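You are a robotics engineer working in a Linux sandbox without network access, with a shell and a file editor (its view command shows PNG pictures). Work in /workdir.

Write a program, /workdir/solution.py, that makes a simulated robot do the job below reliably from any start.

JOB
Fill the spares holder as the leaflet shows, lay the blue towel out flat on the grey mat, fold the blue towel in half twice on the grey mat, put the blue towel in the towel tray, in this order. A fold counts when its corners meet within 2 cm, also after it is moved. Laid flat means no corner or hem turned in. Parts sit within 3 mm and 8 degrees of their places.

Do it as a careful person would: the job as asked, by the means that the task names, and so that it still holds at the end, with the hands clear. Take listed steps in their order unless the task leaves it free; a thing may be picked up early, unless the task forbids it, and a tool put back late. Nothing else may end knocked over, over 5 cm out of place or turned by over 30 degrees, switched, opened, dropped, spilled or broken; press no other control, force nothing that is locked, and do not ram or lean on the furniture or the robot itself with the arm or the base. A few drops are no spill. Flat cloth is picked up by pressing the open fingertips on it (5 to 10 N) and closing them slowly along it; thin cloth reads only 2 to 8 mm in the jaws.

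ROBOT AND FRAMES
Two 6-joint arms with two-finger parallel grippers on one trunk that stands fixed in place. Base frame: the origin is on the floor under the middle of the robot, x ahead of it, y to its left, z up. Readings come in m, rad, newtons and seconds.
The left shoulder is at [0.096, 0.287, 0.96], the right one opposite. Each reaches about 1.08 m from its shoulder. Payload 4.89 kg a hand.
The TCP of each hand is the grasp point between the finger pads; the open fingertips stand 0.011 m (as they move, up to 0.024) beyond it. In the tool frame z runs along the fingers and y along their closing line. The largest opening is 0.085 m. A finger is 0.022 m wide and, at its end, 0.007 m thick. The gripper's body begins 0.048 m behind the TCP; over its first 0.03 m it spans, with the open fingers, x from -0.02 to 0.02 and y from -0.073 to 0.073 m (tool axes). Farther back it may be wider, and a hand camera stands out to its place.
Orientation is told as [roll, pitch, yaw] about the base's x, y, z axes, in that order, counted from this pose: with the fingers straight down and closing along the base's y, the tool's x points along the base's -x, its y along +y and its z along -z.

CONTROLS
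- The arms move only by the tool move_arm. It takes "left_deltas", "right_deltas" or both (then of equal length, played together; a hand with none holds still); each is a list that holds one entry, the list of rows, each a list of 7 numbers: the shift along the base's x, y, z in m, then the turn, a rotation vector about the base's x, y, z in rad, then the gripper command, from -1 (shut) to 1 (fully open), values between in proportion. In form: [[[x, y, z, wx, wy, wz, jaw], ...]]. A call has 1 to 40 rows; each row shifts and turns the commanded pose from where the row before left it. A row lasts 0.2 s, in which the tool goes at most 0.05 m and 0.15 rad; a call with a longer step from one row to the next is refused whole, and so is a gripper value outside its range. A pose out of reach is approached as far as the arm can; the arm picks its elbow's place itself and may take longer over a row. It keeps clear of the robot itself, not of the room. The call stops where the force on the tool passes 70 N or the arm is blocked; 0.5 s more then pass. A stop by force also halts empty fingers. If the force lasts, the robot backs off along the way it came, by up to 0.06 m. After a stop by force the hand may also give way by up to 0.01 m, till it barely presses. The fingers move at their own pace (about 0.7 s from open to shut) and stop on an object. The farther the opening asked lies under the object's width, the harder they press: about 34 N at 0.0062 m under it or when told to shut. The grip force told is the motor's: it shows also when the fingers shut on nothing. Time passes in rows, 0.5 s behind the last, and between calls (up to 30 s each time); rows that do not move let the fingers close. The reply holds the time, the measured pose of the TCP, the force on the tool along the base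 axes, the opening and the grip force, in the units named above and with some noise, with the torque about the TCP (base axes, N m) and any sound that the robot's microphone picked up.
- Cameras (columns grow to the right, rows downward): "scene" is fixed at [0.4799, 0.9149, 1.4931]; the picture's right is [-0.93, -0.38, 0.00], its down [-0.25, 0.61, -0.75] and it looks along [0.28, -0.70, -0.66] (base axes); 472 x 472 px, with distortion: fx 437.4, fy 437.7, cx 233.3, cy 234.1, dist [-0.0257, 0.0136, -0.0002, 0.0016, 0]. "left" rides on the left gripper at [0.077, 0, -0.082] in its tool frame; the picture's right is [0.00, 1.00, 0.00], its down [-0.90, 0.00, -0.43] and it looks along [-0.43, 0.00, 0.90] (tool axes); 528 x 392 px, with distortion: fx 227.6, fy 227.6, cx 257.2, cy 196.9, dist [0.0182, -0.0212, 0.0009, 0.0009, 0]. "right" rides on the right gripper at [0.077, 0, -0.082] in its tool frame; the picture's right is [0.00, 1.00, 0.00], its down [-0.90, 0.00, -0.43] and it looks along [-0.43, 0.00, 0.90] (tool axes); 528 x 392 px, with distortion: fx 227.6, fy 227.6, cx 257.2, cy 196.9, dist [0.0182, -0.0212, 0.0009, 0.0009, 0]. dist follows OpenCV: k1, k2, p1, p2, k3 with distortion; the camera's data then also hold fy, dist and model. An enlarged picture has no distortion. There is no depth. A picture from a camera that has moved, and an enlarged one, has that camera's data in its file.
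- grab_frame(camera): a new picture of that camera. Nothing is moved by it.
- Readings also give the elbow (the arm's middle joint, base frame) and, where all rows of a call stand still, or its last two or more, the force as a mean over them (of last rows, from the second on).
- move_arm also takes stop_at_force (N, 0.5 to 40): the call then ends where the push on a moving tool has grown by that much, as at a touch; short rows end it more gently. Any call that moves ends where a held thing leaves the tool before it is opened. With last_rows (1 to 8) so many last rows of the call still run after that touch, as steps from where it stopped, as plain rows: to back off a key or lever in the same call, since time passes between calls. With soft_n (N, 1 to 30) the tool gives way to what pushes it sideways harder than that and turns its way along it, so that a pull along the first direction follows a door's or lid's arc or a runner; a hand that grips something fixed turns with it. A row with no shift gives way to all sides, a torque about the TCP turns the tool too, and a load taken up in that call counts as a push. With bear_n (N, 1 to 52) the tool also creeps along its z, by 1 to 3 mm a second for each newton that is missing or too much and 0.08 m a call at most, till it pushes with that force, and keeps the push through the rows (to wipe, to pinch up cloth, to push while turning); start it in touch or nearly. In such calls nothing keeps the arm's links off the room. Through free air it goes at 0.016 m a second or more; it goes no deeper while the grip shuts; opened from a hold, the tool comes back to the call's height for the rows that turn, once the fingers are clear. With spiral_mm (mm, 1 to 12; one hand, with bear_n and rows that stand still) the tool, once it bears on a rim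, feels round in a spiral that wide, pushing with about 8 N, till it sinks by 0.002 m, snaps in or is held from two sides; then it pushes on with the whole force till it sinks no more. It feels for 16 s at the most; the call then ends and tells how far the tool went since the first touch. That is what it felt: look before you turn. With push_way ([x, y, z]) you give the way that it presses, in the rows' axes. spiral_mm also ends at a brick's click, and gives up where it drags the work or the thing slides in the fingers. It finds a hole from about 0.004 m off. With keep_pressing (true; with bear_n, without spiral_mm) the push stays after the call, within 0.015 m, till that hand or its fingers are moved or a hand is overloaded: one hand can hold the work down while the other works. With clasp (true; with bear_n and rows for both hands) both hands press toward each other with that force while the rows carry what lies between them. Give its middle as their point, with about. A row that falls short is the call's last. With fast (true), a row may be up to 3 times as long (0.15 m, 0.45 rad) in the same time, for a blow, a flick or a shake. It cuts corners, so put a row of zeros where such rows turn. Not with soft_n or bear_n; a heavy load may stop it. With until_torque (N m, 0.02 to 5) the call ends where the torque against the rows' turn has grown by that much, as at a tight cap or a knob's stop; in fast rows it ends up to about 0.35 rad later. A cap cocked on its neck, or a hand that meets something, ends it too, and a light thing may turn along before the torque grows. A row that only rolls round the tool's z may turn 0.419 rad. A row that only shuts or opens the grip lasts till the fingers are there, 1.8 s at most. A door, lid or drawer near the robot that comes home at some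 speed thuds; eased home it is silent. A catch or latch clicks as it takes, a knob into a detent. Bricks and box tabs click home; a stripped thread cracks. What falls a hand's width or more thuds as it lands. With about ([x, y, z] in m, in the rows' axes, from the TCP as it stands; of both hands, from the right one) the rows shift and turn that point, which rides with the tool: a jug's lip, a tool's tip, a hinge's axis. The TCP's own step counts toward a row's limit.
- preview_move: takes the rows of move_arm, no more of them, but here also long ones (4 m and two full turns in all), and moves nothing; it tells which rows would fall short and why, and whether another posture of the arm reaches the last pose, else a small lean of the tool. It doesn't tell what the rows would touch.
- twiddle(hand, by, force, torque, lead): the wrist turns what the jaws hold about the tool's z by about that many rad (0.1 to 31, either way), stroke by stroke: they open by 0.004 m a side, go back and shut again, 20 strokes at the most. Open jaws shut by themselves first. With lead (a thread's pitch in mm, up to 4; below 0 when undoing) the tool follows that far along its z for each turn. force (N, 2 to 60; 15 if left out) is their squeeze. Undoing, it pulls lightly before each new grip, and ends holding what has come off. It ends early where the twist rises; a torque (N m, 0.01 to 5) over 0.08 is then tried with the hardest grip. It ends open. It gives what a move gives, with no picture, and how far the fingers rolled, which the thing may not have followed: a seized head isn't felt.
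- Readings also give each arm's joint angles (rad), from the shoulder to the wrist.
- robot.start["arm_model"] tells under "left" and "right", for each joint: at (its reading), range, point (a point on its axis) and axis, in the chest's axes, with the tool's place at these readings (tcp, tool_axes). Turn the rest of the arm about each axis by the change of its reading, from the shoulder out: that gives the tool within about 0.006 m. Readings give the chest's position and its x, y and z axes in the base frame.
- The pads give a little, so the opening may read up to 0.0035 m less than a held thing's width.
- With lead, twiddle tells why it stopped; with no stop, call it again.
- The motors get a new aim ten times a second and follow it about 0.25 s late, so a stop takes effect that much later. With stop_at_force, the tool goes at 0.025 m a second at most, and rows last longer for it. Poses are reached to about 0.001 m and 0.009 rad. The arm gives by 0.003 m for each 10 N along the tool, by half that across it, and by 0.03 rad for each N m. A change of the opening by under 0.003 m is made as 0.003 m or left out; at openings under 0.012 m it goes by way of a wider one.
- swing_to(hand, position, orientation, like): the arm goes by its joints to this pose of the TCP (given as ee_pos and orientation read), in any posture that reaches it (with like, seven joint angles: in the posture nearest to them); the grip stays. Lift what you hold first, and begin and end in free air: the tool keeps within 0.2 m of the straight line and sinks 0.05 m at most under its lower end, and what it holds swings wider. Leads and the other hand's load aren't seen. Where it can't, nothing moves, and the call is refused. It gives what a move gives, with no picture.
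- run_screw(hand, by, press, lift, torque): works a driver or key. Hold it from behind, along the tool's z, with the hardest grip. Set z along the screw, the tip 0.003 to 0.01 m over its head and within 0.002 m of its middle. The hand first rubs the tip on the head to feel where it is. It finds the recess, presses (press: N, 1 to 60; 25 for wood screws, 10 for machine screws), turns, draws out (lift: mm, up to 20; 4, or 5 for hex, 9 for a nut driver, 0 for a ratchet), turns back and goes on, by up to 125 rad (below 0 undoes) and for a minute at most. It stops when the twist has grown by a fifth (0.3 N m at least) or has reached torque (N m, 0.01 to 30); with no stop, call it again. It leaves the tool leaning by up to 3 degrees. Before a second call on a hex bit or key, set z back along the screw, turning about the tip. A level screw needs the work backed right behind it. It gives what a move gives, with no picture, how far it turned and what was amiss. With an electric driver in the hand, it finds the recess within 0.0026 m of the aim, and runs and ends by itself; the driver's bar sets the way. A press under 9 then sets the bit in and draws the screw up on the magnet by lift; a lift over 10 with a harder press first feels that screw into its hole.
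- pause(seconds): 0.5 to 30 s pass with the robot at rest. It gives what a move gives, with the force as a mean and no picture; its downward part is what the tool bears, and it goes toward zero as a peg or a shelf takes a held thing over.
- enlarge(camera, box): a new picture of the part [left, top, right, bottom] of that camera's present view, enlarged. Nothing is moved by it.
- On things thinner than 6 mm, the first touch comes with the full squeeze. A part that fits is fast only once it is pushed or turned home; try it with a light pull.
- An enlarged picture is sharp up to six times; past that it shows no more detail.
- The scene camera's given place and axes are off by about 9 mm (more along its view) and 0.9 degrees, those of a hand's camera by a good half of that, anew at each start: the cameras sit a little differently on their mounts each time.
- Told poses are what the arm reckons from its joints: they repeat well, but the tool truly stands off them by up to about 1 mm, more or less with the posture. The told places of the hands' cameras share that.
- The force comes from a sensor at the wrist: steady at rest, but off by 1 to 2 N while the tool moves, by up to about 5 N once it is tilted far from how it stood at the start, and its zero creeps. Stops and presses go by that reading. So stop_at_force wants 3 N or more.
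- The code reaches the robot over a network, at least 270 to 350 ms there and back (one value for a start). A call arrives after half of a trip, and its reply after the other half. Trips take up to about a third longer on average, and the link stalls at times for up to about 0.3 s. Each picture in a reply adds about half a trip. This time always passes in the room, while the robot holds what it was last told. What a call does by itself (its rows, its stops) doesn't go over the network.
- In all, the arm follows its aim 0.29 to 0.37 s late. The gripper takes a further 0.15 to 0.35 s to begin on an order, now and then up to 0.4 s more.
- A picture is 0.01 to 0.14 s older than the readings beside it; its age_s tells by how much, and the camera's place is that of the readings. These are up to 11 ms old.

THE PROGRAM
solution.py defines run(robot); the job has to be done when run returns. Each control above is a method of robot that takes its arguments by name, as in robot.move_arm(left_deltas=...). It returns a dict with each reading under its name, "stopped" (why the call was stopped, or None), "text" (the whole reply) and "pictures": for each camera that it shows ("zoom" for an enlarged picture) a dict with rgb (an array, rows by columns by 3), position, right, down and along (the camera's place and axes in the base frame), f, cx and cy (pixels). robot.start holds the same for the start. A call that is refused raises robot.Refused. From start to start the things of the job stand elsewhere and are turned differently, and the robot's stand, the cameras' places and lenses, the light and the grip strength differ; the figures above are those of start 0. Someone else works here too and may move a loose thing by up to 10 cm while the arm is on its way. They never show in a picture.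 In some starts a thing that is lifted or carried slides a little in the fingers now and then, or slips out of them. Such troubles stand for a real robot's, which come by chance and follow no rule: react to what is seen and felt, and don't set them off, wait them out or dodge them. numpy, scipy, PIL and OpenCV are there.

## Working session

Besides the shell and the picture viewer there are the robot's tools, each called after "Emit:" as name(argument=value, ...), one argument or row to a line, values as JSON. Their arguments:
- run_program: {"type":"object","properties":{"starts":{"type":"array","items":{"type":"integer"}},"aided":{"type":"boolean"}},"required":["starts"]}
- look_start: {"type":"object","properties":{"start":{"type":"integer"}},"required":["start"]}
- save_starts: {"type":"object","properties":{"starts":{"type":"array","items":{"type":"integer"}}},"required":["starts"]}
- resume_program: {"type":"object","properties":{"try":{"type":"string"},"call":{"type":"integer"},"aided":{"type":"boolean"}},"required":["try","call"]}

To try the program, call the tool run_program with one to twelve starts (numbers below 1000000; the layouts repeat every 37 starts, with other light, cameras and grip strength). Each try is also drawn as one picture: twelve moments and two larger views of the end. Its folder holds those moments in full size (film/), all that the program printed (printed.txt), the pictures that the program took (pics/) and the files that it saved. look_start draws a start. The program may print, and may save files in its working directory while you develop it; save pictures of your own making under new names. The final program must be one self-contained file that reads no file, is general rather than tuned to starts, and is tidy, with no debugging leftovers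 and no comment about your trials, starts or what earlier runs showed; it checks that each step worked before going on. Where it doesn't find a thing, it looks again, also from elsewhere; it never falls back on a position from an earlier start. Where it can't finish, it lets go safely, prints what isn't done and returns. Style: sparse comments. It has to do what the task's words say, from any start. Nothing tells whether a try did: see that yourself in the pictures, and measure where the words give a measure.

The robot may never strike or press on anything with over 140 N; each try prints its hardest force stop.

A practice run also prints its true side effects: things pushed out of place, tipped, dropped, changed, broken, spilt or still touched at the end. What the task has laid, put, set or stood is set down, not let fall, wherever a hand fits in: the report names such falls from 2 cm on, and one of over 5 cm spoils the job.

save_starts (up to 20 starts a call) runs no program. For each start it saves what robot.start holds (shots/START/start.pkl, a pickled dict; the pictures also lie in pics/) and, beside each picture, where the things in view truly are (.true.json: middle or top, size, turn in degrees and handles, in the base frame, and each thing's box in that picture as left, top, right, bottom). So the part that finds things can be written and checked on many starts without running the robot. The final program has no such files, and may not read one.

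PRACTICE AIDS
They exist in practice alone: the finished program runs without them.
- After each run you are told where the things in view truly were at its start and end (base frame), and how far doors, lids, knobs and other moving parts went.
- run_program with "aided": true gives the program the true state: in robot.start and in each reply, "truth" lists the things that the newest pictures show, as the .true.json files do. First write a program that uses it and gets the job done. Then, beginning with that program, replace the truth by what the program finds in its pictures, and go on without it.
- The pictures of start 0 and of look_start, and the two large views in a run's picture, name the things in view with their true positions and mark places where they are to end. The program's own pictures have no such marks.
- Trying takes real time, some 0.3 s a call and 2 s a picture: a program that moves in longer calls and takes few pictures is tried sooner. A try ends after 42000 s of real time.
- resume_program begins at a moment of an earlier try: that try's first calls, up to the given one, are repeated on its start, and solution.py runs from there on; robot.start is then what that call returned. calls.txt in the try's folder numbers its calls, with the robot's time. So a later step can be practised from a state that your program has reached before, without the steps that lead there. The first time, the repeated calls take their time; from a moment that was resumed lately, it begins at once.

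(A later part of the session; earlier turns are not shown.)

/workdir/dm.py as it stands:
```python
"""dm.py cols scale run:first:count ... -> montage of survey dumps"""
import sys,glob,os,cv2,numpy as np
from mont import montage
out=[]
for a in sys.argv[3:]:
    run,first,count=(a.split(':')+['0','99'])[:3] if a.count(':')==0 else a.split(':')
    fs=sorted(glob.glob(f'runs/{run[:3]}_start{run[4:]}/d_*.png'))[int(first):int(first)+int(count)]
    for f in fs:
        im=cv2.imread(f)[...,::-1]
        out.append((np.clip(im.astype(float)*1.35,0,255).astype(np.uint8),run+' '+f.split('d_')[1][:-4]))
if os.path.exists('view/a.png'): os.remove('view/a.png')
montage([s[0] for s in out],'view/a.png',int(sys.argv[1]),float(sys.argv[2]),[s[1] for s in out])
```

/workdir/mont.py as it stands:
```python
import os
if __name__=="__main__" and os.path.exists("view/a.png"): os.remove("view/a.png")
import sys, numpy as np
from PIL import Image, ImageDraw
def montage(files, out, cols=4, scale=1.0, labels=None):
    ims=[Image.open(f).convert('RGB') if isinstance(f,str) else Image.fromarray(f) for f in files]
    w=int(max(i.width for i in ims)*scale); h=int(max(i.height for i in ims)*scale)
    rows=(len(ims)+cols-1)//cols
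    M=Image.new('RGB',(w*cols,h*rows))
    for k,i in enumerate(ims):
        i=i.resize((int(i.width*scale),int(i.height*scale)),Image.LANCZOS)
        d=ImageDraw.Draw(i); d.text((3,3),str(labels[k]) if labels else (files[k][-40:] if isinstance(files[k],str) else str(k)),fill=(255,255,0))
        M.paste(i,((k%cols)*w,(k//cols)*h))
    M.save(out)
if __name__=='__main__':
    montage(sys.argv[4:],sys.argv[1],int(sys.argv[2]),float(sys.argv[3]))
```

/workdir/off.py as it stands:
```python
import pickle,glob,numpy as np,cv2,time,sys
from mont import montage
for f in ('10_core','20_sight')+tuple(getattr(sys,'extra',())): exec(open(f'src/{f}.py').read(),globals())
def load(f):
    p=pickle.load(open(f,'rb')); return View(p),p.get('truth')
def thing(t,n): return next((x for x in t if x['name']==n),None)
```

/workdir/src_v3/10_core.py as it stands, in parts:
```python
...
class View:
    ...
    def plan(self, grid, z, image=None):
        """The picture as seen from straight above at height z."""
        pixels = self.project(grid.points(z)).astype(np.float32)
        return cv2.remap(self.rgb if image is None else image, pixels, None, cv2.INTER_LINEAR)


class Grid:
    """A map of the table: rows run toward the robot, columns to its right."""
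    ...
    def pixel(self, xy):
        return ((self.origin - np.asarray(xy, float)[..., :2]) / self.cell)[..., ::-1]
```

Emit:
run_program(
  starts=[1,2,3,4,5,6,7,16,17,18,20,21],
  aided=true,
)

```text
start 1: the program ran to its end; ended at 495 s after 212 calls; force stops 0; side effects: none; picture: runs/024_start1/film.png
truly, at the start (base frame, m): wide torch cup middle [0.852, 0.4, 0.764], turned 67.0 degrees; wide torch cup middle [0.722, 0.393, 0.764], turned 57.0 degrees; gas lens middle [0.736, 0.456, 0.762], turned 146.0 degrees; gas lens middle [0.787, 0.414, 0.762], turned -144.0 degrees; gas lens middle [0.733, 0.592, 0.762], turned -129.0 degrees; small torch cup middle [0.798, 0.487, 0.763], turned -155.0 degrees; small torch cup middle [0.705, 0.335, 0.763], turned -107.0 degrees; small torch cup middle [0.808, 0.338, 0.763], turned -169.0 degrees; torch back cap middle [0.764, 0.343, 0.761], turned 23.0 degrees; torch back cap middle [0.684, 0.545, 0.761], turned 102.0 degrees; blue towel middle [0.762, -0.237, 0.755], its own corners [[0.732, -0.249, 0.741], [0.699, -0.292, 0.762], [0.716, -0.276, 0.753], [0.849, -0.139, 0.741]], 28% lying open; grey mat top [0.871, 0.1, 0.744], turned -90.0 degrees; towel tray top [1.021, -0.245, 0.744], turned -90.0 degrees
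truly, at the end (base frame, m): wide torch cup middle [0.852, 0.4, 0.764], turned 67.0 degrees; wide torch cup middle [0.722, 0.393, 0.764], turned 57.0 degrees; gas lens middle [0.736, 0.456, 0.762], turned 146.0 degrees; gas lens middle [0.787, 0.414, 0.762], turned -144.0 degrees; gas lens middle [0.733, 0.592, 0.762], turned -129.0 degrees; small torch cup middle [0.798, 0.487, 0.763], turned -155.0 degrees; small torch cup middle [0.705, 0.335, 0.763], turned -107.0 degrees; small torch cup middle [0.808, 0.338, 0.763], turned -169.0 degrees; torch back cap middle [0.764, 0.343, 0.761], turned 23.0 degrees; torch back cap middle [0.684, 0.545, 0.761], turned 102.0 degrees; blue towel middle [0.88, 0.094, 0.746], its own corners [[0.731, 0.235, 0.751], [0.723, -0.029, 0.745], [1.034, -0.047, 0.748], [1.026, 0.225, 0.748]], 96% lying open; grey mat top [0.871, 0.1, 0.744], turned -90.0 degrees; towel tray top [1.021, -0.245, 0.744], turned -90.0 degrees

start 2: the program ran to its end; ended at 307 s after 145 calls; force stops 0; side effects: none; picture: runs/024_start2/film.png
truly, at the start (base frame, m): wide torch cup middle [0.691, 0.378, 0.764], turned 5.0 degrees; wide torch cup middle [0.74, 0.31, 0.764], turned 121.0 degrees; gas lens middle [0.687, 0.176, 0.762], turned -89.0 degrees; gas lens middle [0.745, 0.41, 0.762], turned 42.0 degrees; gas lens middle [0.811, 0.25, 0.762], turned -147.0 degrees; small torch cup middle [0.686, 0.48, 0.763], turned 91.0 degrees; small torch cup middle [0.704, 0.261, 0.763], turned 88.0 degrees; small torch cup middle [0.786, 0.367, 0.763], turned -111.0 degrees; torch back cap middle [0.65, 0.194, 0.761], turned -32.0 degrees; torch back cap middle [0.757, 0.25, 0.761], turned -45.0 degrees; blue towel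 middle [0.702, -0.398, 0.757], its own corners [[0.681, -0.404, 0.741], [0.647, -0.457, 0.762], [0.685, -0.388, 0.776], [0.777, -0.312, 0.741]], 26% lying open; grey mat top [0.821, -0.05, 0.744], turned -90.0 degrees; towel tray top [0.973, -0.377, 0.744], turned -89.0 degrees; towel tray middle [0.973, -0.377, 0.755], turned -89.0 degrees
truly, at the end (base frame, m): wide torch cup middle [0.691, 0.378, 0.764], turned 5.0 degrees; wide torch cup middle [0.74, 0.31, 0.764], turned 121.0 degrees; gas lens middle [0.687, 0.176, 0.762], turned -89.0 degrees; gas lens middle [0.745, 0.41, 0.762], turned 42.0 degrees; gas lens middle [0.811, 0.25, 0.762], turned -147.0 degrees; small torch cup middle [0.686, 0.48, 0.763], turned 91.0 degrees; small torch cup middle [0.704, 0.261, 0.763], turned 88.0 degrees; small torch cup middle [0.786, 0.367, 0.763], turned -111.0 degrees; torch back cap middle [0.65, 0.194, 0.761], turned -32.0 degrees; torch back cap middle [0.757, 0.25, 0.761], turned -45.0 degrees; blue towel middle [0.845, -0.072, 0.748], its own corners [[0.965, -0.154, 0.754], [0.984, 0.077, 0.745], [0.676, 0.037, 0.745], [0.721, -0.228, 0.745]], 86% lying open; grey mat top [0.821, -0.05, 0.744], turned -90.0 degrees; towel tray top [0.973, -0.377, 0.744], turned -89.0 degrees

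start 3: the program ran to its end; ended at 217 s after 99 calls; force stops 0; side effects: none; picture: runs/024_start3/film.png
truly, at the start (base frame, m): wide torch cup middle [0.662, 0.274, 0.764], turned -68.0 degrees; wide torch cup middle [0.731, 0.523, 0.764], turned 66.0 degrees; gas lens middle [0.725, 0.305, 0.762], turned 122.0 degrees; gas lens middle [0.61, 0.211, 0.762], turned -109.0 degrees; gas lens middle [0.658, 0.331, 0.762], turned 57.0 degrees; small torch cup middle [0.649, 0.453, 0.763], turned 165.0 degrees; small torch cup middle [0.769, 0.317, 0.763], turned -27.0 degrees; small torch cup middle [0.716, 0.444, 0.763], turned -19.0 degrees; torch back cap middle [0.707, 0.401, 0.761], turned -24.0 degrees; torch back cap middle [0.749, 0.372, 0.761], turned 107.0 degrees; blue towel middle [0.718, -0.394, 0.757], its own corners [[0.696, -0.399, 0.741], [0.7, -0.478, 0.745], [0.681, -0.431, 0.778], [0.807, -0.306, 0.741]], 28% lying open; grey mat top [0.821, 0.0, 0.744], turned -90.0 degrees; towel tray top [0.971, -0.345, 0.744], turned -90.0 degrees
truly, at the end (base frame, m): wide torch cup middle [0.662, 0.274, 0.764], turned -68.0 degrees; wide torch cup middle [0.731, 0.523, 0.764], turned 66.0 degrees; gas lens middle [0.725, 0.305, 0.762], turned 122.0 degrees; gas lens middle [0.61, 0.211, 0.762], turned -109.0 degrees; gas lens middle [0.658, 0.331, 0.762], turned 57.0 degrees; small torch cup middle [0.649, 0.453, 0.763], turned 165.0 degrees; small torch cup middle [0.769, 0.317, 0.763], turned -27.0 degrees; small torch cup middle [0.716, 0.444, 0.763], turned -19.0 degrees; torch back cap middle [0.707, 0.401, 0.761], turned -24.0 degrees; torch back cap middle [0.749, 0.372, 0.761], turned 107.0 degrees;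 blue towel middle [0.812, 0.016, 0.749], its own corners [[0.951, -0.074, 0.745], [0.89, 0.14, 0.745], [0.692, 0.107, 0.749], [0.669, -0.134, 0.745]], 85% lying open; grey mat top [0.821, 0.0, 0.744], turned -90.0 degrees; towel tray top [0.971, -0.345, 0.744], turned -90.0 degrees

start 4: the program ran to its end; ended at 294 s after 146 calls; force stops 0; side effects: none; picture: runs/024_start4/film.png
truly, at the start (base frame, m): wide torch cup middle [0.666, 0.243, 0.764], turned 11.0 degrees; wide torch cup middle [0.87, 0.546, 0.764], turned 82.0 degrees; gas lens middle [0.678, 0.339, 0.762], turned -170.0 degrees; gas lens middle [0.681, 0.422, 0.762], turned -151.0 degrees; gas lens middle [0.725, 0.438, 0.762], turned 9.0 degrees; small torch cup middle [0.653, 0.298, 0.763], turned 95.0 degrees; small torch cup middle [0.714, 0.496, 0.763], turned 55.0 degrees; small torch cup middle [0.658, 0.498, 0.763], turned -164.0 degrees; torch back cap middle [0.777, 0.415, 0.761], turned -69.0 degrees; torch back cap middle [0.811, 0.258, 0.761], turned 119.0 degrees; blue towel middle [0.748, -0.35, 0.76], its own corners [[0.714, -0.356, 0.741], [0.72, -0.44, 0.763], [0.685, -0.37, 0.773], [0.824, -0.25, 0.741]], 24% lying open; grey mat top [0.821, 0.0, 0.744], turned -90.0 degrees
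truly, at the end (base frame, m): wide torch cup middle [0.666, 0.243, 0.764], turned 11.0 degrees; wide torch cup middle [0.87, 0.546, 0.764], turned 82.0 degrees; gas lens middle [0.678, 0.339, 0.762], turned -170.0 degrees; gas lens middle [0.681, 0.422, 0.762], turned -151.0 degrees; gas lens middle [0.725, 0.438, 0.762], turned 9.0 degrees; small torch cup middle [0.653, 0.298, 0.763], turned 95.0 degrees; small torch cup middle [0.714, 0.496, 0.763], turned 55.0 degrees; small torch cup middle [0.658, 0.498, 0.763], turned -164.0 degrees; torch back cap middle [0.777, 0.415, 0.761], turned -69.0 degrees; torch back cap middle [0.811, 0.258, 0.761], turned 119.0 degrees; blue towel middle [0.848, 0.022, 0.746], its own corners [[0.726, 0.18, 0.755], [0.968, 0.153, 0.746], [0.981, -0.131, 0.745], [0.706, -0.131, 0.748]], 95% lying open; grey mat top [0.821, 0.0, 0.744], turned -90.0 degrees; towel tray top [0.971, -0.345, 0.744], turned -90.0 degrees

start 5: the program crashed; ended at 299 s after 145 calls; force stops 0; side effects: none; picture: runs/024_start5/film.png
truly, at the start (base frame, m): wide torch cup middle [0.688, 0.378, 0.764], turned -140.0 degrees; wide torch cup middle [0.77, 0.372, 0.764], turned -141.0 degrees; gas lens middle [0.695, 0.294, 0.762], turned -126.0 degrees; gas lens middle [0.76, 0.29, 0.762], turned 47.0 degrees; gas lens middle [0.643, 0.293, 0.762], turned -179.0 degrees; small torch cup middle [0.713, 0.425, 0.763], turned -87.0 degrees; small torch cup middle [0.88, 0.569, 0.763], turned -69.0 degrees; small torch cup middle [0.681, 0.492, 0.763], turned 134.0 degrees; torch back cap middle [0.73, 0.52, 0.761], turned 12.0 degrees; torch back cap middle [0.774, 0.54, 0.761], turned 45.0 degrees; blue towel middle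 [0.727, -0.348, 0.756], its own corners [[0.704, -0.353, 0.741], [0.71, -0.423, 0.752], [0.696, -0.379, 0.766], [0.826, -0.274, 0.741]], 29% lying open; grey mat top [0.821, 0.05, 0.744], turned -90.0 degrees; towel tray top [0.971, -0.295, 0.744], turned -90.0 degrees
truly, at the end (base frame, m): wide torch cup middle [0.688, 0.378, 0.764], turned -140.0 degrees; wide torch cup middle [0.77, 0.372, 0.764], turned -141.0 degrees; gas lens middle [0.695, 0.294, 0.762], turned -126.0 degrees; gas lens middle [0.76, 0.29, 0.762], turned 47.0 degrees; gas lens middle [0.643, 0.293, 0.762], turned -179.0 degrees; small torch cup middle [0.713, 0.425, 0.763], turned -87.0 degrees; small torch cup middle [0.88, 0.569, 0.763], turned -69.0 degrees; small torch cup middle [0.681, 0.492, 0.763], turned 134.0 degrees; torch back cap middle [0.73, 0.52, 0.761], turned 12.0 degrees; torch back cap middle [0.774, 0.54, 0.761], turned 45.0 degrees; blue towel middle [0.823, 0.054, 0.749], its own corners [[0.98, -0.079, 0.745], [0.901, 0.134, 0.745], [0.693, 0.209, 0.748], [0.664, -0.065, 0.752]], 80% lying open; grey mat top [0.821, 0.05, 0.744], turned -90.0 degrees; towel tray top [0.971, -0.295, 0.744], turned -90.0 degrees; leaflet middle [1.133, 0.275, 0.873], turned -93.0 degrees
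Traceback (most recent call last):
  File "solution.py", line 1593, in run
    dress(S, shape); S.survey(); break
    ~~~~~^^^^^^^^^^
  File "solution.py", line 1582, in dress
    tip, short, cut = peek_corner(S, h, ideal, into, 'rubbed')
                      ~~~~~~~~~~~^^^^^^^^^^^^^^^^^^^^^^^^^^^^^
  File "solution.py", line 1563, in peek_corner
    band = shape.outline[((shape.outline - tip) @ into < 0.005) & (np.linalg.norm(shape.outline - tip, axis=1) < 0.06)] @ across(into)
                           ~~~~~~~~~~~~~~^~~~~
TypeError: unsupported operand type(s) for -: 'float' and 'NoneType'

start 6: the program ran to its end; ended at 769 s after 326 calls; force stops 0; side effects: none; picture: runs/024_start6/film.png
truly, at the start (base frame, m): wide torch cup middle [0.788, 0.308, 0.764], turned 91.0 degrees; wide torch cup middle [0.718, 0.379, 0.764], turned -155.0 degrees; gas lens middle [0.709, 0.324, 0.762], turned -46.0 degrees; gas lens middle [0.745, 0.456, 0.762], turned 60.0 degrees; gas lens middle [0.653, 0.358, 0.762], turned -138.0 degrees; small torch cup middle [0.661, 0.484, 0.763], turned 116.0 degrees; small torch cup middle [0.91, 0.536, 0.763], turned -67.0 degrees; small torch cup middle [0.744, 0.508, 0.763], turned -62.0 degrees; torch back cap middle [0.765, 0.417, 0.761], turned 82.0 degrees; torch back cap middle [0.828, 0.262, 0.761], turned -165.0 degrees; blue towel middle [0.714, -0.3, 0.757], its own corners [[0.696, -0.297, 0.741], [0.65, -0.346, 0.762], [0.658, -0.325, 0.76], [0.816, -0.24, 0.741]], 24% lying open; grey mat top [0.821, 0.05, 0.744], turned -90.0 degrees; towel tray top [0.971, -0.295, 0.744], turned -90.0 degrees
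truly, at the end (base frame, m): wide torch cup middle [0.788, 0.308, 0.764], turned 91.0 degrees; wide torch cup middle [0.718, 0.379, 0.764], turned -155.0 degrees; gas lens middle [0.709, 0.324, 0.762], turned -46.0 degrees; gas lens middle [0.745, 0.456, 0.762], turned 60.0 degrees; gas lens middle [0.653, 0.358, 0.762], turned -138.0 degrees; small torch cup middle [0.661, 0.484, 0.763], turned 116.0 degrees; small torch cup middle [0.91, 0.536, 0.763], turned -67.0 degrees; small torch cup middle [0.744, 0.508, 0.763], turned -62.0 degrees; torch back cap middle [0.765, 0.417, 0.761], turned 82.0 degrees; torch back cap middle [0.828, 0.262, 0.761], turned -165.0 degrees; blue towel middle [0.85, 0.036, 0.746], its own corners [[1.017, -0.086, 0.745], [0.974, 0.173, 0.745], [0.689, 0.161, 0.749], [0.709, -0.109, 0.745]], 96% lying open; grey mat top [0.821, 0.05, 0.744], turned -90.0 degrees; towel tray top [0.971, -0.295, 0.744], turned -90.0 degrees

start 7: the program ran to its end; ended at 260 s after 125 calls; force stops 0; side effects: none; picture: runs/024_start7/film.png
truly, at the start (base frame, m): wide torch cup middle [0.728, 0.294, 0.764], turned -89.0 degrees; wide torch cup middle [0.806, 0.317, 0.764], turned 99.0 degrees; gas lens middle [0.72, 0.523, 0.762], turned 103.0 degrees; gas lens middle [0.751, 0.427, 0.762], turned 38.0 degrees; gas lens middle [0.669, 0.302, 0.762], turned -34.0 degrees; small torch cup middle [0.951, 0.441, 0.763], turned 65.0 degrees; small torch cup middle [0.791, 0.407, 0.763], turned 179.0 degrees; small torch cup middle [0.675, 0.231, 0.763], turned -108.0 degrees; torch back cap middle [0.7, 0.479, 0.761], turned 96.0 degrees; torch back cap middle [0.729, 0.368, 0.761], turned 124.0 degrees; blue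 towel middle [0.71, -0.327, 0.757], its own corners [[0.69, -0.336, 0.741], [0.649, -0.386, 0.767], [0.698, -0.313, 0.778], [0.795, -0.24, 0.741]], 27% lying open; grey mat top [0.821, 0.0, 0.744], turned -90.0 degrees; towel tray top [0.971, -0.345, 0.744], turned -90.0 degrees
truly, at the end (base frame, m): wide torch cup middle [0.728, 0.294, 0.764], turned -89.0 degrees; wide torch cup middle [0.806, 0.317, 0.764], turned 99.0 degrees; gas lens middle [0.72, 0.523, 0.762], turned 103.0 degrees; gas lens middle [0.751, 0.427, 0.762], turned 38.0 degrees; gas lens middle [0.669, 0.302, 0.762], turned -34.0 degrees; small torch cup middle [0.951, 0.441, 0.763], turned 65.0 degrees; small torch cup middle [0.791, 0.407, 0.763], turned 179.0 degrees; small torch cup middle [0.675, 0.231, 0.763], turned -108.0 degrees; torch back cap middle [0.7, 0.479, 0.761], turned 96.0 degrees; torch back cap middle [0.729, 0.368, 0.761], turned 124.0 degrees; blue towel middle [0.843, -0.009, 0.746], its own corners [[0.997, -0.152, 0.745], [0.976, 0.113, 0.745], [0.689, 0.129, 0.748], [0.691, -0.14, 0.745]], 96% lying open; grey mat top [0.821, 0.0, 0.744], turned -90.0 degrees; towel tray top [0.971, -0.345, 0.744], turned -90.0 degrees

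start 16: the program ran to its end; ended at 275 s after 136 calls; force stops 0; side effects: none; picture: runs/024_start16/film.png
truly, at the start (base frame, m): wide torch cup middle [0.781, 0.445, 0.764], turned 85.0 degrees; wide torch cup middle [0.684, 0.306, 0.764], turned -172.0 degrees; gas lens middle [0.778, 0.565, 0.762], turned -39.0 degrees; gas lens middle [0.756, 0.318, 0.762], turned -107.0 degrees; gas lens middle [0.727, 0.424, 0.762], turned 158.0 degrees; small torch cup middle [0.683, 0.577, 0.763], turned -47.0 degrees; small torch cup middle [0.728, 0.547, 0.763], turned 83.0 degrees; small torch cup middle [0.716, 0.47, 0.763], turned -118.0 degrees; torch back cap middle [0.662, 0.393, 0.761], turned -68.0 degrees; torch back cap middle [0.8, 0.28, 0.761], turned 42.0 degrees; blue towel middle [0.72, -0.303, 0.758], its own corners [[0.692, -0.312, 0.741], [0.662, -0.36, 0.76], [0.663, -0.338, 0.76], [0.816, -0.223, 0.741]], 25% lying open; grey mat top [0.821, 0.05, 0.744], turned -90.0 degrees; towel tray top [0.973, -0.299, 0.744], turned -90.0 degrees
truly, at the end (base frame, m): wide torch cup middle [0.781, 0.445, 0.764], turned 85.0 degrees; wide torch cup middle [0.684, 0.306, 0.764], turned -172.0 degrees; gas lens middle [0.778, 0.565, 0.762], turned -39.0 degrees; gas lens middle [0.756, 0.318, 0.762], turned -107.0 degrees; gas lens middle [0.727, 0.424, 0.762], turned 158.0 degrees; small torch cup middle [0.683, 0.577, 0.763], turned -47.0 degrees; small torch cup middle [0.728, 0.547, 0.763], turned 83.0 degrees; small torch cup middle [0.716, 0.47, 0.763], turned -118.0 degrees; torch back cap middle [0.662, 0.393, 0.761], turned -68.0 degrees; torch back cap middle [0.8, 0.28, 0.761], turned 42.0 degrees; blue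 towel middle [0.84, 0.026, 0.746], its own corners [[0.938, -0.074, 0.748], [0.98, 0.174, 0.745], [0.667, 0.141, 0.747], [0.71, -0.133, 0.745]], 92% lying open; grey mat top [0.821, 0.05, 0.744], turned -90.0 degrees; towel tray top [0.973, -0.299, 0.744], turned -90.0 degrees

start 17: the program ran to its end; ended at 790 s after 330 calls; force stops 0; side effects: none; picture: runs/024_start17/film.png
truly, at the start (base frame, m): wide torch cup middle [0.688, 0.443, 0.764], turned 124.0 degrees; wide torch cup middle [0.783, 0.268, 0.764], turned 78.0 degrees; gas lens middle [0.834, 0.564, 0.762], turned -132.0 degrees; gas lens middle [0.761, 0.474, 0.762], turned -177.0 degrees; gas lens middle [0.724, 0.327, 0.762], turned -40.0 degrees; small torch cup middle [0.722, 0.56, 0.763], turned 130.0 degrees; small torch cup middle [0.665, 0.297, 0.763], turned -129.0 degrees; small torch cup middle [0.639, 0.443, 0.763], turned -148.0 degrees; torch back cap middle [0.639, 0.347, 0.761], turned -104.0 degrees; torch back cap middle [0.673, 0.395, 0.761], turned 0.0 degrees; blue towel middle [0.747, -0.308, 0.756], its own corners [[0.726, -0.312, 0.741], [0.7, -0.376, 0.767], [0.698, -0.328, 0.767], [0.833, -0.218, 0.741]], 27% lying open; grey mat top [0.821, 0.05, 0.744], turned -90.0 degrees; towel tray top [0.971, -0.295, 0.744], turned -90.0 degrees
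truly, at the end (base frame, m): wide torch cup middle [0.688, 0.443, 0.764], turned 124.0 degrees; wide torch cup middle [0.783, 0.268, 0.764], turned 78.0 degrees; gas lens middle [0.834, 0.564, 0.762], turned -132.0 degrees; gas lens middle [0.761, 0.474, 0.762], turned -177.0 degrees; gas lens middle [0.724, 0.327, 0.762], turned -40.0 degrees; small torch cup middle [0.722, 0.56, 0.763], turned 130.0 degrees; small torch cup middle [0.665, 0.297, 0.763], turned -129.0 degrees; small torch cup middle [0.639, 0.443, 0.763], turned -148.0 degrees; torch back cap middle [0.639, 0.347, 0.761], turned -104.0 degrees; torch back cap middle [0.673, 0.395, 0.761], turned 0.0 degrees; blue towel middle [0.735, -0.222, 0.752], its own corners [[0.788, -0.173, 0.756], [0.748, -0.045, 0.756], [0.677, -0.168, 0.754], [0.718, -0.403, 0.756]], 46% lying open; grey mat top [0.821, 0.05, 0.744], turned -90.0 degrees; towel tray top [0.971, -0.295, 0.744], turned -90.0 degrees

start 18: the program ran to its end; ended at 316 s after 145 calls; force stops 0; side effects: none; picture: runs/024_start18/film.png
truly, at the start (base frame, m): wide torch cup middle [0.674, 0.485, 0.764], turned -145.0 degrees; wide torch cup middle [0.606, 0.321, 0.764], turned 147.0 degrees; gas lens middle [0.686, 0.344, 0.762], turned 23.0 degrees; gas lens middle [0.777, 0.201, 0.762], turned -25.0 degrees; gas lens middle [0.656, 0.191, 0.762], turned -104.0 degrees; small torch cup middle [0.753, 0.288, 0.763], turned 136.0 degrees; small torch cup middle [0.703, 0.407, 0.763], turned 109.0 degrees; small torch cup middle [0.808, 0.278, 0.763], turned -111.0 degrees; torch back cap middle [0.699, 0.297, 0.761], turned -118.0 degrees; torch back cap middle [0.718, 0.191, 0.761], turned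 96.0 degrees; blue towel middle [0.716, -0.389, 0.756], its own corners [[0.699, -0.394, 0.741], [0.661, -0.448, 0.758], [0.662, -0.453, 0.757], [0.831, -0.321, 0.741]], 29% lying open; grey mat top [0.821, -0.05, 0.744], turned -90.0 degrees; towel tray top [0.973, -0.394, 0.744], turned -90.0 degrees
truly, at the end (base frame, m): wide torch cup middle [0.674, 0.485, 0.764], turned -145.0 degrees; wide torch cup middle [0.606, 0.321, 0.764], turned 147.0 degrees; gas lens middle [0.686, 0.344, 0.762], turned 23.0 degrees; gas lens middle [0.777, 0.201, 0.762], turned -25.0 degrees; gas lens middle [0.656, 0.191, 0.762], turned -104.0 degrees; small torch cup middle [0.753, 0.288, 0.763], turned 136.0 degrees; small torch cup middle [0.703, 0.407, 0.763], turned 109.0 degrees; small torch cup middle [0.808, 0.278, 0.763], turned -111.0 degrees; torch back cap middle [0.699, 0.297, 0.761], turned -118.0 degrees; torch back cap middle [0.718, 0.191, 0.761], turned 96.0 degrees; blue towel middle [0.825, -0.059, 0.745], its own corners [[0.982, -0.192, 0.747], [0.978, 0.083, 0.745], [0.672, 0.076, 0.745], [0.674, -0.192, 0.752]], 99% lying open; grey mat top [0.821, -0.05, 0.744], turned -90.0 degrees; towel tray top [0.973, -0.394, 0.744], turned -90.0 degrees

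start 20: the program ran to its end; ended at 239 s after 112 calls; force stops 0; side effects: none; picture: runs/024_start20/film.png
truly, at the start (base frame, m): wide torch cup middle [0.638, 0.366, 0.764], turned 152.0 degrees; wide torch cup middle [0.703, 0.414, 0.764], turned -145.0 degrees; gas lens middle [0.704, 0.285, 0.762], turned 129.0 degrees; gas lens middle [0.777, 0.282, 0.762], turned -64.0 degrees; gas lens middle [0.677, 0.468, 0.762], turned 13.0 degrees; small torch cup middle [0.736, 0.325, 0.763], turned -91.0 degrees; small torch cup middle [0.785, 0.361, 0.763], turned -48.0 degrees; small torch cup middle [0.754, 0.491, 0.763], turned 143.0 degrees; torch back cap middle [0.705, 0.359, 0.761], turned 96.0 degrees; torch back cap middle [0.759, 0.552, 0.761], turned -43.0 degrees; blue towel middle [0.743, -0.352, 0.759], its own corners [[0.726, -0.353, 0.741], [0.707, -0.419, 0.766], [0.794, -0.369, 0.798], [0.827, -0.269, 0.741]], 28% lying open; grey mat top [0.821, 0.0, 0.744], turned -90.0 degrees; towel tray top [0.971, -0.345, 0.744], turned -90.0 degrees
truly, at the end (base frame, m): wide torch cup middle [0.638, 0.366, 0.764], turned 152.0 degrees; wide torch cup middle [0.703, 0.414, 0.764], turned -145.0 degrees; gas lens middle [0.704, 0.285, 0.762], turned 129.0 degrees; gas lens middle [0.777, 0.282, 0.762], turned -64.0 degrees; gas lens middle [0.677, 0.468, 0.762], turned 13.0 degrees; small torch cup middle [0.736, 0.325, 0.763], turned -91.0 degrees; small torch cup middle [0.785, 0.361, 0.763], turned -48.0 degrees; small torch cup middle [0.754, 0.491, 0.763], turned 143.0 degrees; torch back cap middle [0.705, 0.359, 0.761], turned 96.0 degrees; torch back cap middle [0.759, 0.552, 0.761], turned -43.0 degrees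; blue towel middle [0.831, 0.0, 0.746], its own corners [[0.981, -0.143, 0.745], [0.981, 0.119, 0.745], [0.686, 0.145, 0.748], [0.672, -0.125, 0.748]], 96% lying open; grey mat top [0.821, 0.0, 0.744], turned -90.0 degrees; towel tray top [0.971, -0.345, 0.744], turned -90.0 degrees

start 21: the program ran to its end; ended at 235 s after 117 calls; force stops 0; side effects: none; picture: runs/024_start21/film.png
truly, at the start (base frame, m): wide torch cup middle [0.748, 0.244, 0.764], turned 128.0 degrees; wide torch cup middle [0.799, 0.507, 0.764], turned 34.0 degrees; gas lens middle [0.79, 0.398, 0.762], turned -19.0 degrees; gas lens middle [0.877, 0.536, 0.762], turned -142.0 degrees; gas lens middle [0.735, 0.381, 0.762], turned 97.0 degrees; small torch cup middle [0.812, 0.242, 0.763], turned -137.0 degrees; small torch cup middle [0.75, 0.422, 0.763], turned 81.0 degrees; small torch cup middle [0.834, 0.438, 0.763], turned 99.0 degrees; torch back cap middle [0.752, 0.309, 0.761], turned 174.0 degrees; torch back cap middle [0.69, 0.282, 0.761], turned 100.0 degrees; blue towel middle [0.748, -0.36, 0.758], its own corners [[0.73, -0.368, 0.741], [0.701, -0.421, 0.761], [0.704, -0.413, 0.761], [0.822, -0.277, 0.741]], 24% lying open; grey mat top [0.871, 0.0, 0.744], turned -90.0 degrees; towel tray top [1.021, -0.345, 0.744], turned -90.0 degrees
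truly, at the end (base frame, m): wide torch cup middle [0.748, 0.244, 0.764], turned 128.0 degrees; wide torch cup middle [0.799, 0.507, 0.764], turned 34.0 degrees; gas lens middle [0.79, 0.398, 0.762], turned -19.0 degrees; gas lens middle [0.877, 0.536, 0.762], turned -142.0 degrees; gas lens middle [0.735, 0.381, 0.762], turned 97.0 degrees; small torch cup middle [0.812, 0.242, 0.763], turned -137.0 degrees; small torch cup middle [0.75, 0.422, 0.763], turned 81.0 degrees; small torch cup middle [0.834, 0.438, 0.763], turned 99.0 degrees; torch back cap middle [0.752, 0.309, 0.761], turned 174.0 degrees; torch back cap middle [0.69, 0.282, 0.761], turned 100.0 degrees; blue towel middle [0.881, -0.023, 0.746], its own corners [[1.021, -0.108, 0.745], [1.027, 0.124, 0.749], [0.717, 0.099, 0.745], [0.741, -0.168, 0.745]], 94% lying open; grey mat top [0.871, 0.0, 0.744], turned -90.0 degrees; towel tray top [1.021, -0.345, 0.744], turned -90.0 degrees
```

```bash
cd /workdir; for s in 1 2 3 4 5 6 7 16 17 18 20 21; do echo "== $s"; grep -h '^#' runs/024_start$s/log.txt | grep -E 'survey.*\||corner|trouble|length|peaks|share 0.[6-9]' | sed -E 's/^# //; s/survey/S/; s/share //; s/corner //; s/ mid .*//; s/peaks ([0-9]+) ([0-9]) \[.*\]/pk \2/; s/length [0-9]+/L/; s/true //' | cut -c1-130 | awk '/^(L|pk)/{printf "%s; ",$0; next}{print}'; done
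```

```text
== 1
L 0.3403; L 0.3193; L 0.3353; L 0.326; trouble no of the towel was found
L 0.3041; L 0.3354; S 126 0.623 truth 0.6
L 0.3624; S 145 0.643 truth 0.59
S 150 0.645 truth 0.6
pk 1 0.003; S 155 0.648 truth 0.6
pk 1 0.004; S 177 0.822 truth 0.82 | 11/10 z3 | 22/37 z1 | 25/33 z1 | -7/12 z7 [267 298 264 239] skew 38
S 198 0.966 truth 0.96 | 3/4 z4 | 5/3 z7 | 9/7 z1 | 2/3 z4 [274 300 275 311] skew -12
201 right first short 8 cut 8 in -2 side 4 z 1
204 right first short 2 cut 6 in -2 side 0 z 4
207 left first short 1 cut 6 in 2 side -2 z 4
210 left first short 4 cut 7 in -1 side -2 z 7
S 212 0.967 truth 0.96 | 4/5 z4 | 5/4 z7 | 8/7 z1 | 2/4 z4 [274 300 275 310] skew -11
== 2
L 0.3572; pk 1 0.0036; pk 1 0.0067; S 84 0.875 truth 0.86 | 8/7 z2 | 26/41 z1 | 13/14 z1 | 23/44 z1 [271 291 265 278] skew -14
S 105 0.925 truth 0.91 | 7/4 z1 | 5/3 z1 | 8/8 z1 | -2/39 z1 [233 312 279 296] skew 33
108 right first short 8 cut 7 in -1 side 3 z 1
111 right first short -2 cut 14 in 22 side 23 z 1
117 right ironed short -7 cut 11 in 25 side 22 z 1
122 right rubbed short 7 cut 15 in 19 side 26 z 5
127 right rubbed short 24 cut 31 in 11 side 35 z 19
132 right rubbed short 33 cut 8 in 2 side 7 z 14
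137 right drawn short 29 cut 9 in 1 side 7 z 10
140 left first short 4 cut 6 in -0 side -0 z 1
143 left first short 4 cut 7 in -1 side -0 z 1
S 145 0.879 truth 0.86 | 9/6 z1 | 6/3 z1 | 8/9 z1 | -1/27 z10 [211 319 280 281] skew 61
== 3
L 0.3731; S 53 0.657 truth 0.61
S 58 0.663 truth 0.62
pk 1 0.0022; S 63 0.666 truth 0.63
pk 1 0.005; S 85 0.878 truth 0.85 | 13/61 z1 | 31/51 z5 | 3/2 z1 | -3/36 z1 [190 291 280 323] skew -12
trouble the hands would get in each other's way
S 92 0.879 truth 0.85 | 13/62 z1 | 31/51 z5 | 3/2 z1 | -3/36 z1 [189 292 280 324] skew -12
trouble the hands would get in each other's way
S 99 0.878 truth 0.85 | 13/61 z1 | 30/50 z5 | 3/2 z1 | -3/35 z1 [189 292 277 323] skew -11
== 4
L 0.3507; pk 2 0.002; pk 2 0.002; S 90 0.738 truth 0.73
S 110 0.989 truth 0.97 | 17/21 z1 | 4/2 z9 | 21/18 z24 | 7/5 z1 [318 269 313 273] skew -3
113 right first short 17 cut 20 in 0 side -1 z 24
119 right ironed short -7 cut 6 in 0 side 2 z 4
122 right first short 7 cut 5 in -1 side -2 z 1
125 left first short 21 cut 23 in -1 side -5 z 1
131 left ironed short -13 cut 30 in 2 side -4 z 1
136 left rubbed short 1 cut 9 in -0 side -3 z 4
141 left drawn short -3 cut 7 in -1 side -2 z 2
144 left first short 2 cut 4 in -0 side -2 z 11
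S 146 0.968 truth 0.95 | 17/19 z2 | 5/2 z11 | 3/2 z4 | 5/5 z1 [289 264 313 275] skew -6
== 5
L 0.3492; S 54 0.603 truth 0.56
S 59 0.611 truth 0.57
pk 1 0.0036; S 64 0.615 truth 0.57
pk 1 0.0086; S 86 0.891 truth 0.88 | -7/13 z24 | 10/8 z4 | 30/34 z1 | 4/1 z1 [271 279 281 297] skew -13
S 109 0.894 truth 0.89 | 5/35 z1 | 7/6 z4 | 12/14 z9 | 5/2 z1 [248 288 282 310] skew -27
112 right first short 12 cut 15 in 1 side 2 z 9
118 right ironed short -1 cut 7 in -1 side 1 z 8
121 right first short 2 cut 5 in -2 side -0 z 1
124 left first short 9 cut 15 in 17 side -23 z 1
130 left ironed short 7 cut 19 in 10 side -25 z 1
135 left rubbed short 21 cut 32 in 8 side -43 z 1
140 left rubbed short 53 cut 35 in 11 side -58 z 1
== 6
L 0.3396; L 0.3231; L 0.3197; L 0.3323; trouble no of the towel was found
L 0.3316; L 0.3215; L 0.3342; L 0.3464; trouble no of the towel was found
L 0.3479; L 0.3382; L 0.3514; S 211 0.630 truth 0.59
S 216 0.641 truth 0.6
pk 1 0.0063; S 221 0.646 truth 0.61
pk 1 0.0094; S 244 0.843 truth 0.84 | 5/22 z1 | 13/14 z4 | 9/16 z1 | 4/26 z1 [242 297 277 266] skew -40
S 265 0.944 truth 0.92 | 3/10 z2 | 7/6 z5 | 6/5 z1 | 12/18 z1 [275 300 278 300] skew -5
268 right first short 6 cut 7 in -2 side 3 z 1
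271 right first short 16 cut 15 in 2 side -1 z 1
277 right ironed short -2 cut 13 in 5 side 5 z 1
282 right rubbed short -3 cut 8 in -2 side -0 z 1
287 right drawn short -4 cut 8 in -1 side 0 z 1
290 left first short 13 cut 13 in 2 side -5 z 1
296 left ironed short 10 cut 14 in 5 side -4 z 1
301 left rubbed short 19 cut 15 in 10 side 1 z 1
306 left rubbed short 31 cut 14 in 11 side 1 z 1
311 left rubbed short 33 cut 15 in 10 side -1 z 1
316 left rubbed short 39 cut 16 in 10 side -2 z 1
321 left drawn short 6 cut 16 in 8 side -4 z 1
324 left first short 6 cut 7 in -0 side -1 z 5
S 326 0.978 truth 0.96 | 9/20 z1 | 6/6 z5 | 6/5 z1 | 5/4 z1 [277 307 277 308] skew -4
== 7
L 0.361; pk 1 0.0139; S 81 0.940 truth 0.93 | -2/19 z1 | 6/4 z4 | 24/23 z1 | 8/5 z1 [274 285 278 298] skew 9
S 99 0.925 truth 0.92 | 6/17 z1 | 5/2 z4 | 6/5 z1 | 12/15 z8 [262 301 279 306] skew -20
102 right first short 5 cut 7 in -1 side 1 z 1
105 right first short 13 cut 8 in -0 side 5 z 8
111 right ironed short -5 cut 5 in -1 side -0 z 1
114 left first short 11 cut 12 in 3 side -3 z 6
120 left ironed short 3 cut 8 in 9 side -6 z 1
123 left first short 6 cut 6 in -1 side 1 z 4
S 125 0.960 truth 0.96 | 8/18 z1 | 3/1 z4 | 7/6 z1 | 1/4 z1 [266 306 276 304] skew -12
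== 16
L 0.3576; pk 1 0.0152; S 83 0.893 truth 0.88 | -1/3 z5 | 19/18 z3 | 3/1 z1 | 21/27 z1 [262 273 288 307] skew -20
S 106 0.948 truth 0.93 | 8/3 z1 | 4/1 z3 | 3/1 z1 | 17/47 z1 [262 316 278 290] skew 22
109 right first short 3 cut 6 in -1 side -1 z 1
112 right first short 18 cut 14 in 19 side 20 z 1
118 right ironed short 8 cut 11 in 20 side 21 z 1
123 right rubbed short 20 cut 10 in 23 side 16 z 2
128 right drawn short 19 cut 17 in 25 side 20 z 4
131 left first short 4 cut 6 in -0 side 1 z 1
134 left first short 5 cut 5 in -1 side -1 z 3
S 136 0.935 truth 0.92 | 8/4 z1 | 4/2 z3 | 3/1 z1 | 15/49 z4 [257 317 281 282] skew 23
== 17
L 0.3355; L 0.3281; L 0.3439; L 0.335; trouble no of the towel was found
L 0.3724; S 115 0.619 truth 0.6
S 120 0.624 truth 0.59
pk 1 0.0041; S 125 0.626 truth 0.59
pk 1 0.0072; trouble the towel slipped from the left hand
S 143 0.671 truth 0.68
L 0.3452; L 0.3264; trouble the towel slipped from the right hand
L 0.33; L 0.34; L 0.3137; L 0.3201; trouble no of the towel was found
L 0.3354; L 0.3319; S 309 0.622 truth 0.63
L 0.3403; L 0.3265; trouble no of the towel was found
== 18
L 0.3401; L 0.3342; L 0.3564; pk 1 0.004; S 93 0.606 truth 0.58
pk 1 0.0112; S 111 0.947 truth 0.95 | 3/2 z1 | 13/13 z1 | 17/17 z8 | 5/7 z5 [271 309 271 286] skew -11
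S 131 1.001 truth 0.99 | 5/0 z1 | 5/4 z1 | 8/7 z8 | 5/1 z3 [276 310 276 309] skew 3
134 right first short 6 cut 10 in -0 side 2 z 8
137 right first short 2 cut 6 in -1 side -1 z 3
140 left first short 0 cut 6 in 0 side -1 z 1
143 left first short 4 cut 7 in -1 side 2 z 1
S 145 1.000 truth 0.99 | 5/1 z1 | 5/4 z1 | 8/7 z8 | 4/2 z3 [276 309 276 308] skew 3
== 20
L 0.3544; pk 1 0.0081; S 80 0.958 truth 0.94 | -2/25 z1 | 5/3 z4 | 30/25 z1 | 7/3 z1 [276 286 267 313] skew 5
S 98 0.969 truth 0.96 | -1/10 z1 | 3/1 z4 | 9/8 z4 | 4/2 z1 [269 303 278 310] skew -1
101 right first short 8 cut 7 in -1 side 1 z 4
104 right first short 1 cut 6 in -2 side 0 z 1
107 left first short 6 cut 6 in 4 side -1 z 1
110 left first short 1 cut 6 in -1 side 0 z 4
S 112 0.970 truth 0.96 | -0/11 z1 | 3/1 z4 | 9/8 z4 | 4/2 z1 [270 303 279 311] skew -1
== 21
L 0.3585; pk 1 0.0089; S 82 0.909 truth 0.9 | 9/11 z7 | 21/43 z3 | 17/15 z1 | 5/29 z1 [244 303 276 291] skew 20
S 103 0.940 truth 0.94 | -0/2 z5 | 4/3 z1 | 5/7 z1 | -8/20 z1 [229 313 277 304] skew 27
106 right first short 5 cut 7 in -2 side 2 z 1
109 right first short 7 cut 4 in 7 side 26 z 1
112 left first short 1 cut 6 in -0 side -2 z 5
115 left first short 3 cut 7 in -1 side 0 z 1
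S 117 0.940 truth 0.94 | 1/3 z5 | 5/3 z1 | 5/7 z1 | -8/20 z1 [230 315 277 304] skew 28
```

```bash
cd /workdir && python3 dm.py 7 0.52 024_2:0:14 024_3:0:7 024_7:0:7 024_18:0:7 024_21:0:7
```

```text
(no output)
```

View /workdir/view/a.png

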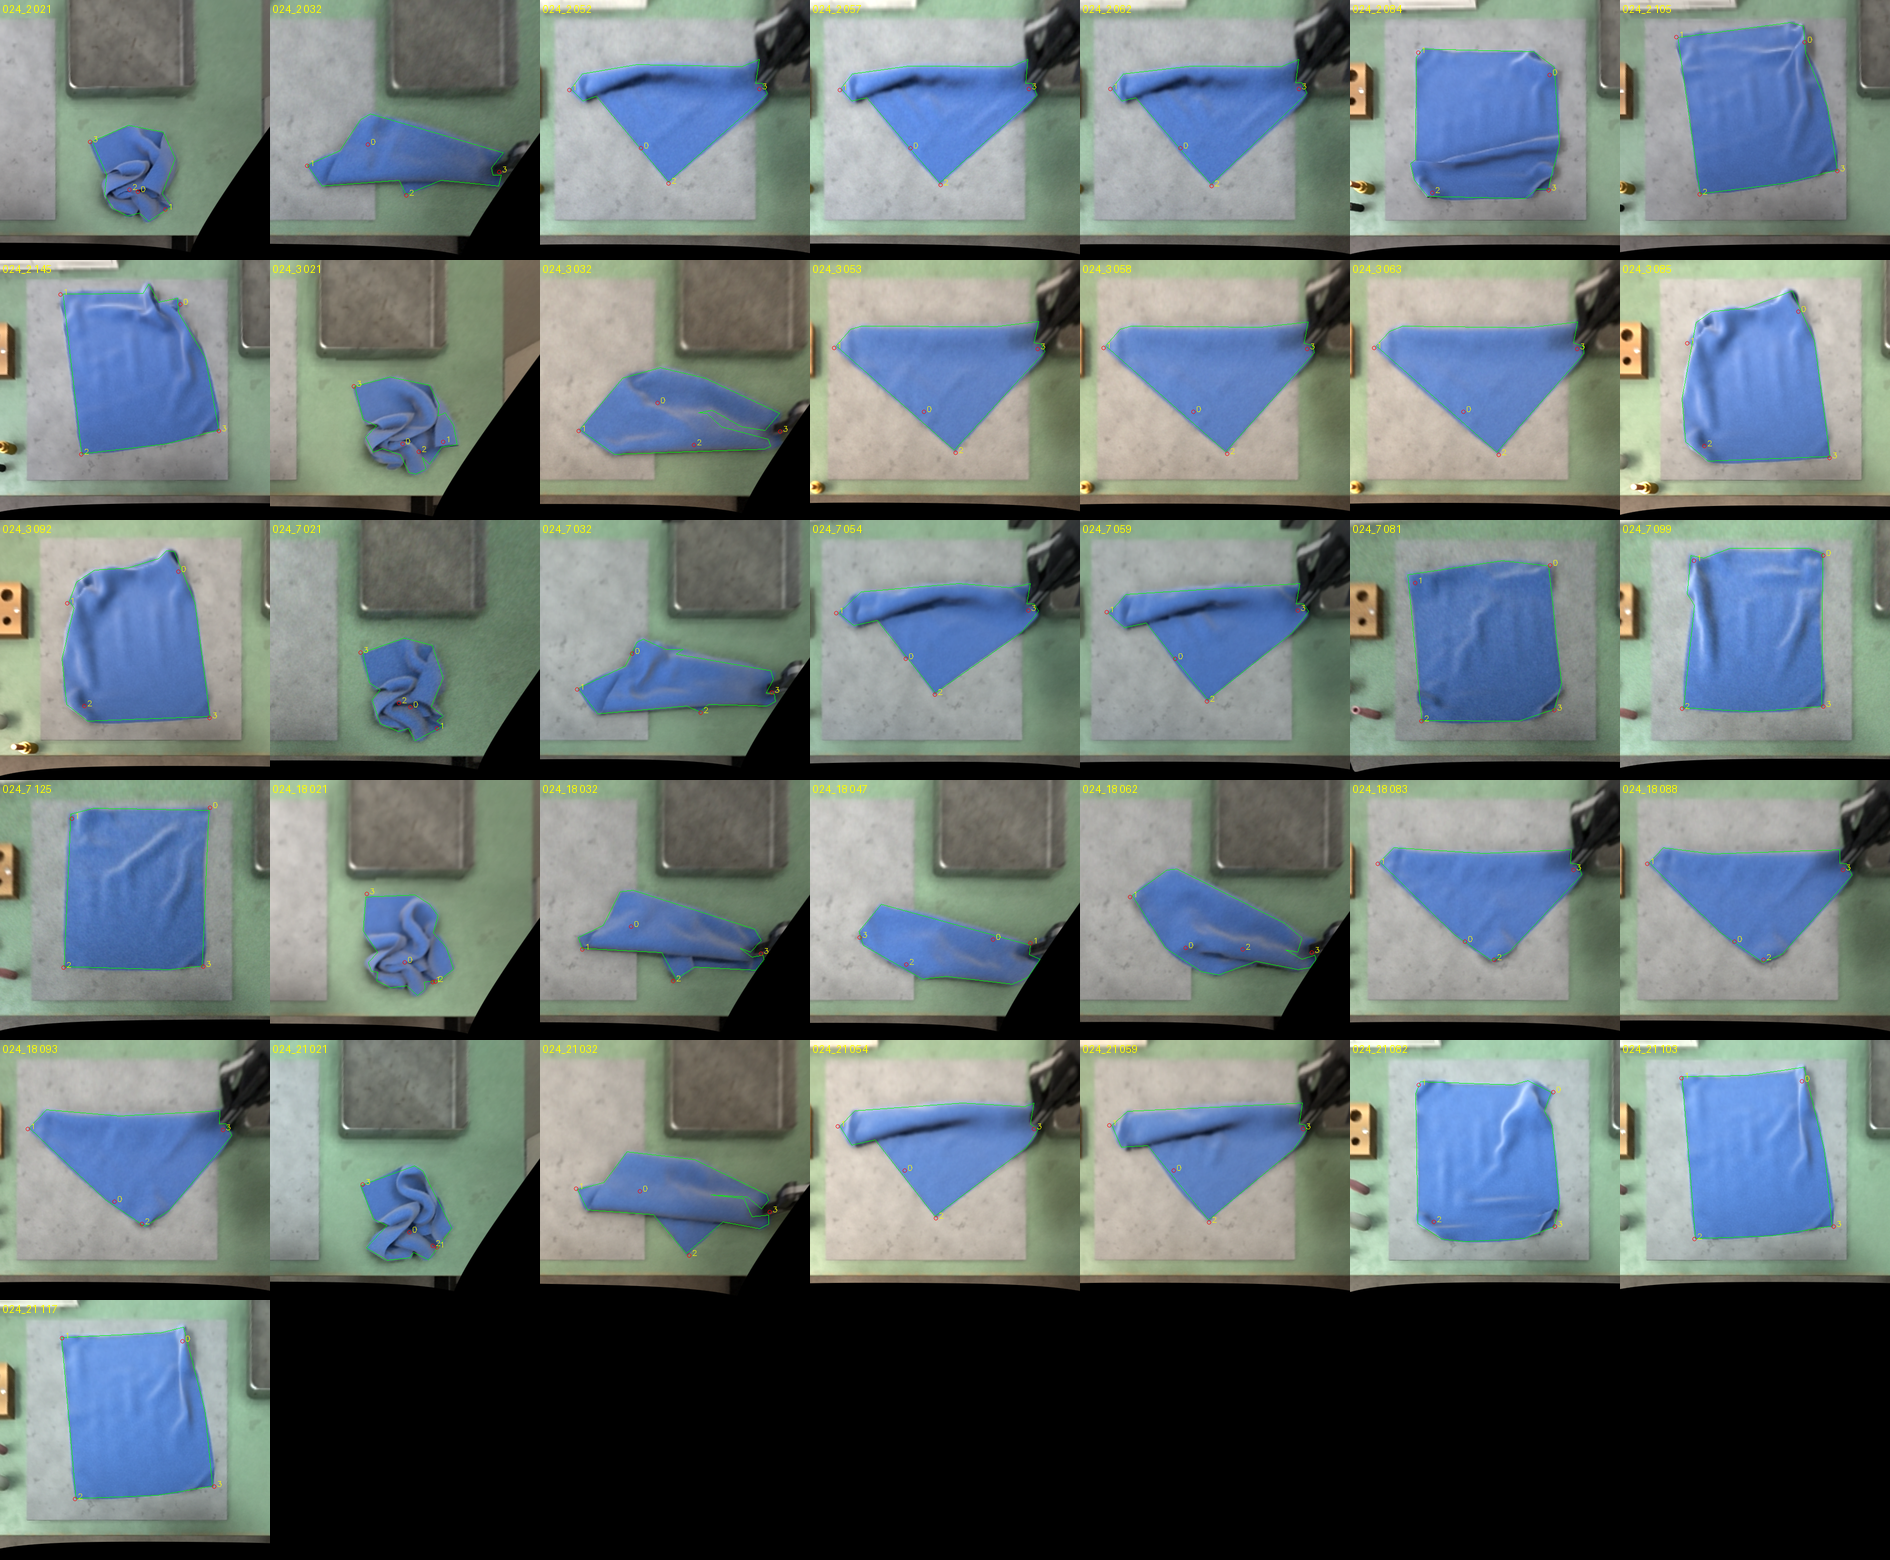

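```bash
cd /workdir; python3 - <<'EOF'
from off import *
import json
out=[]
for s in (1,2,3,5,18,21):
    f=sorted(glob.glob(f'runs/024_start{s}/p*_right_right.pkl'))[-1]
    v,t=load(f); m=np.array(thing(t,'grey mat')['top'][:2])
    g=Grid(m+[0.2,0],np.array([0.2,0.45]),0.0015); im=v.plan(g,0.74).copy()
    for x in (0.195,0.25,0.3): cv2.line(im,tuple(np.int32(g.pixel(m+[x,0.16]))),tuple(np.int32(g.pixel(m+[x,-0.16]))),(255,0,0),1)
    out.append(im)
montage(out,'view/a.png',3,1.0,list('abcdef'))
for s in range(37):
    L=None
    for f in glob.glob(f'shots/{s}/**/*.true.json',recursive=True):
        t=json.load(open(f)); t=t if isinstance(t,list) else t['things']
        L=thing(t,'leaflet') or L; m=thing(t,'grey mat') or m
    if L and s%4==0: print(s,np.round(np.array(L['centre'][:2])-m['top'][:2],3),{k:v for k,v in L.items() if k in('size','yaw','top_z')})
EOF
```

```text
(no output)
```

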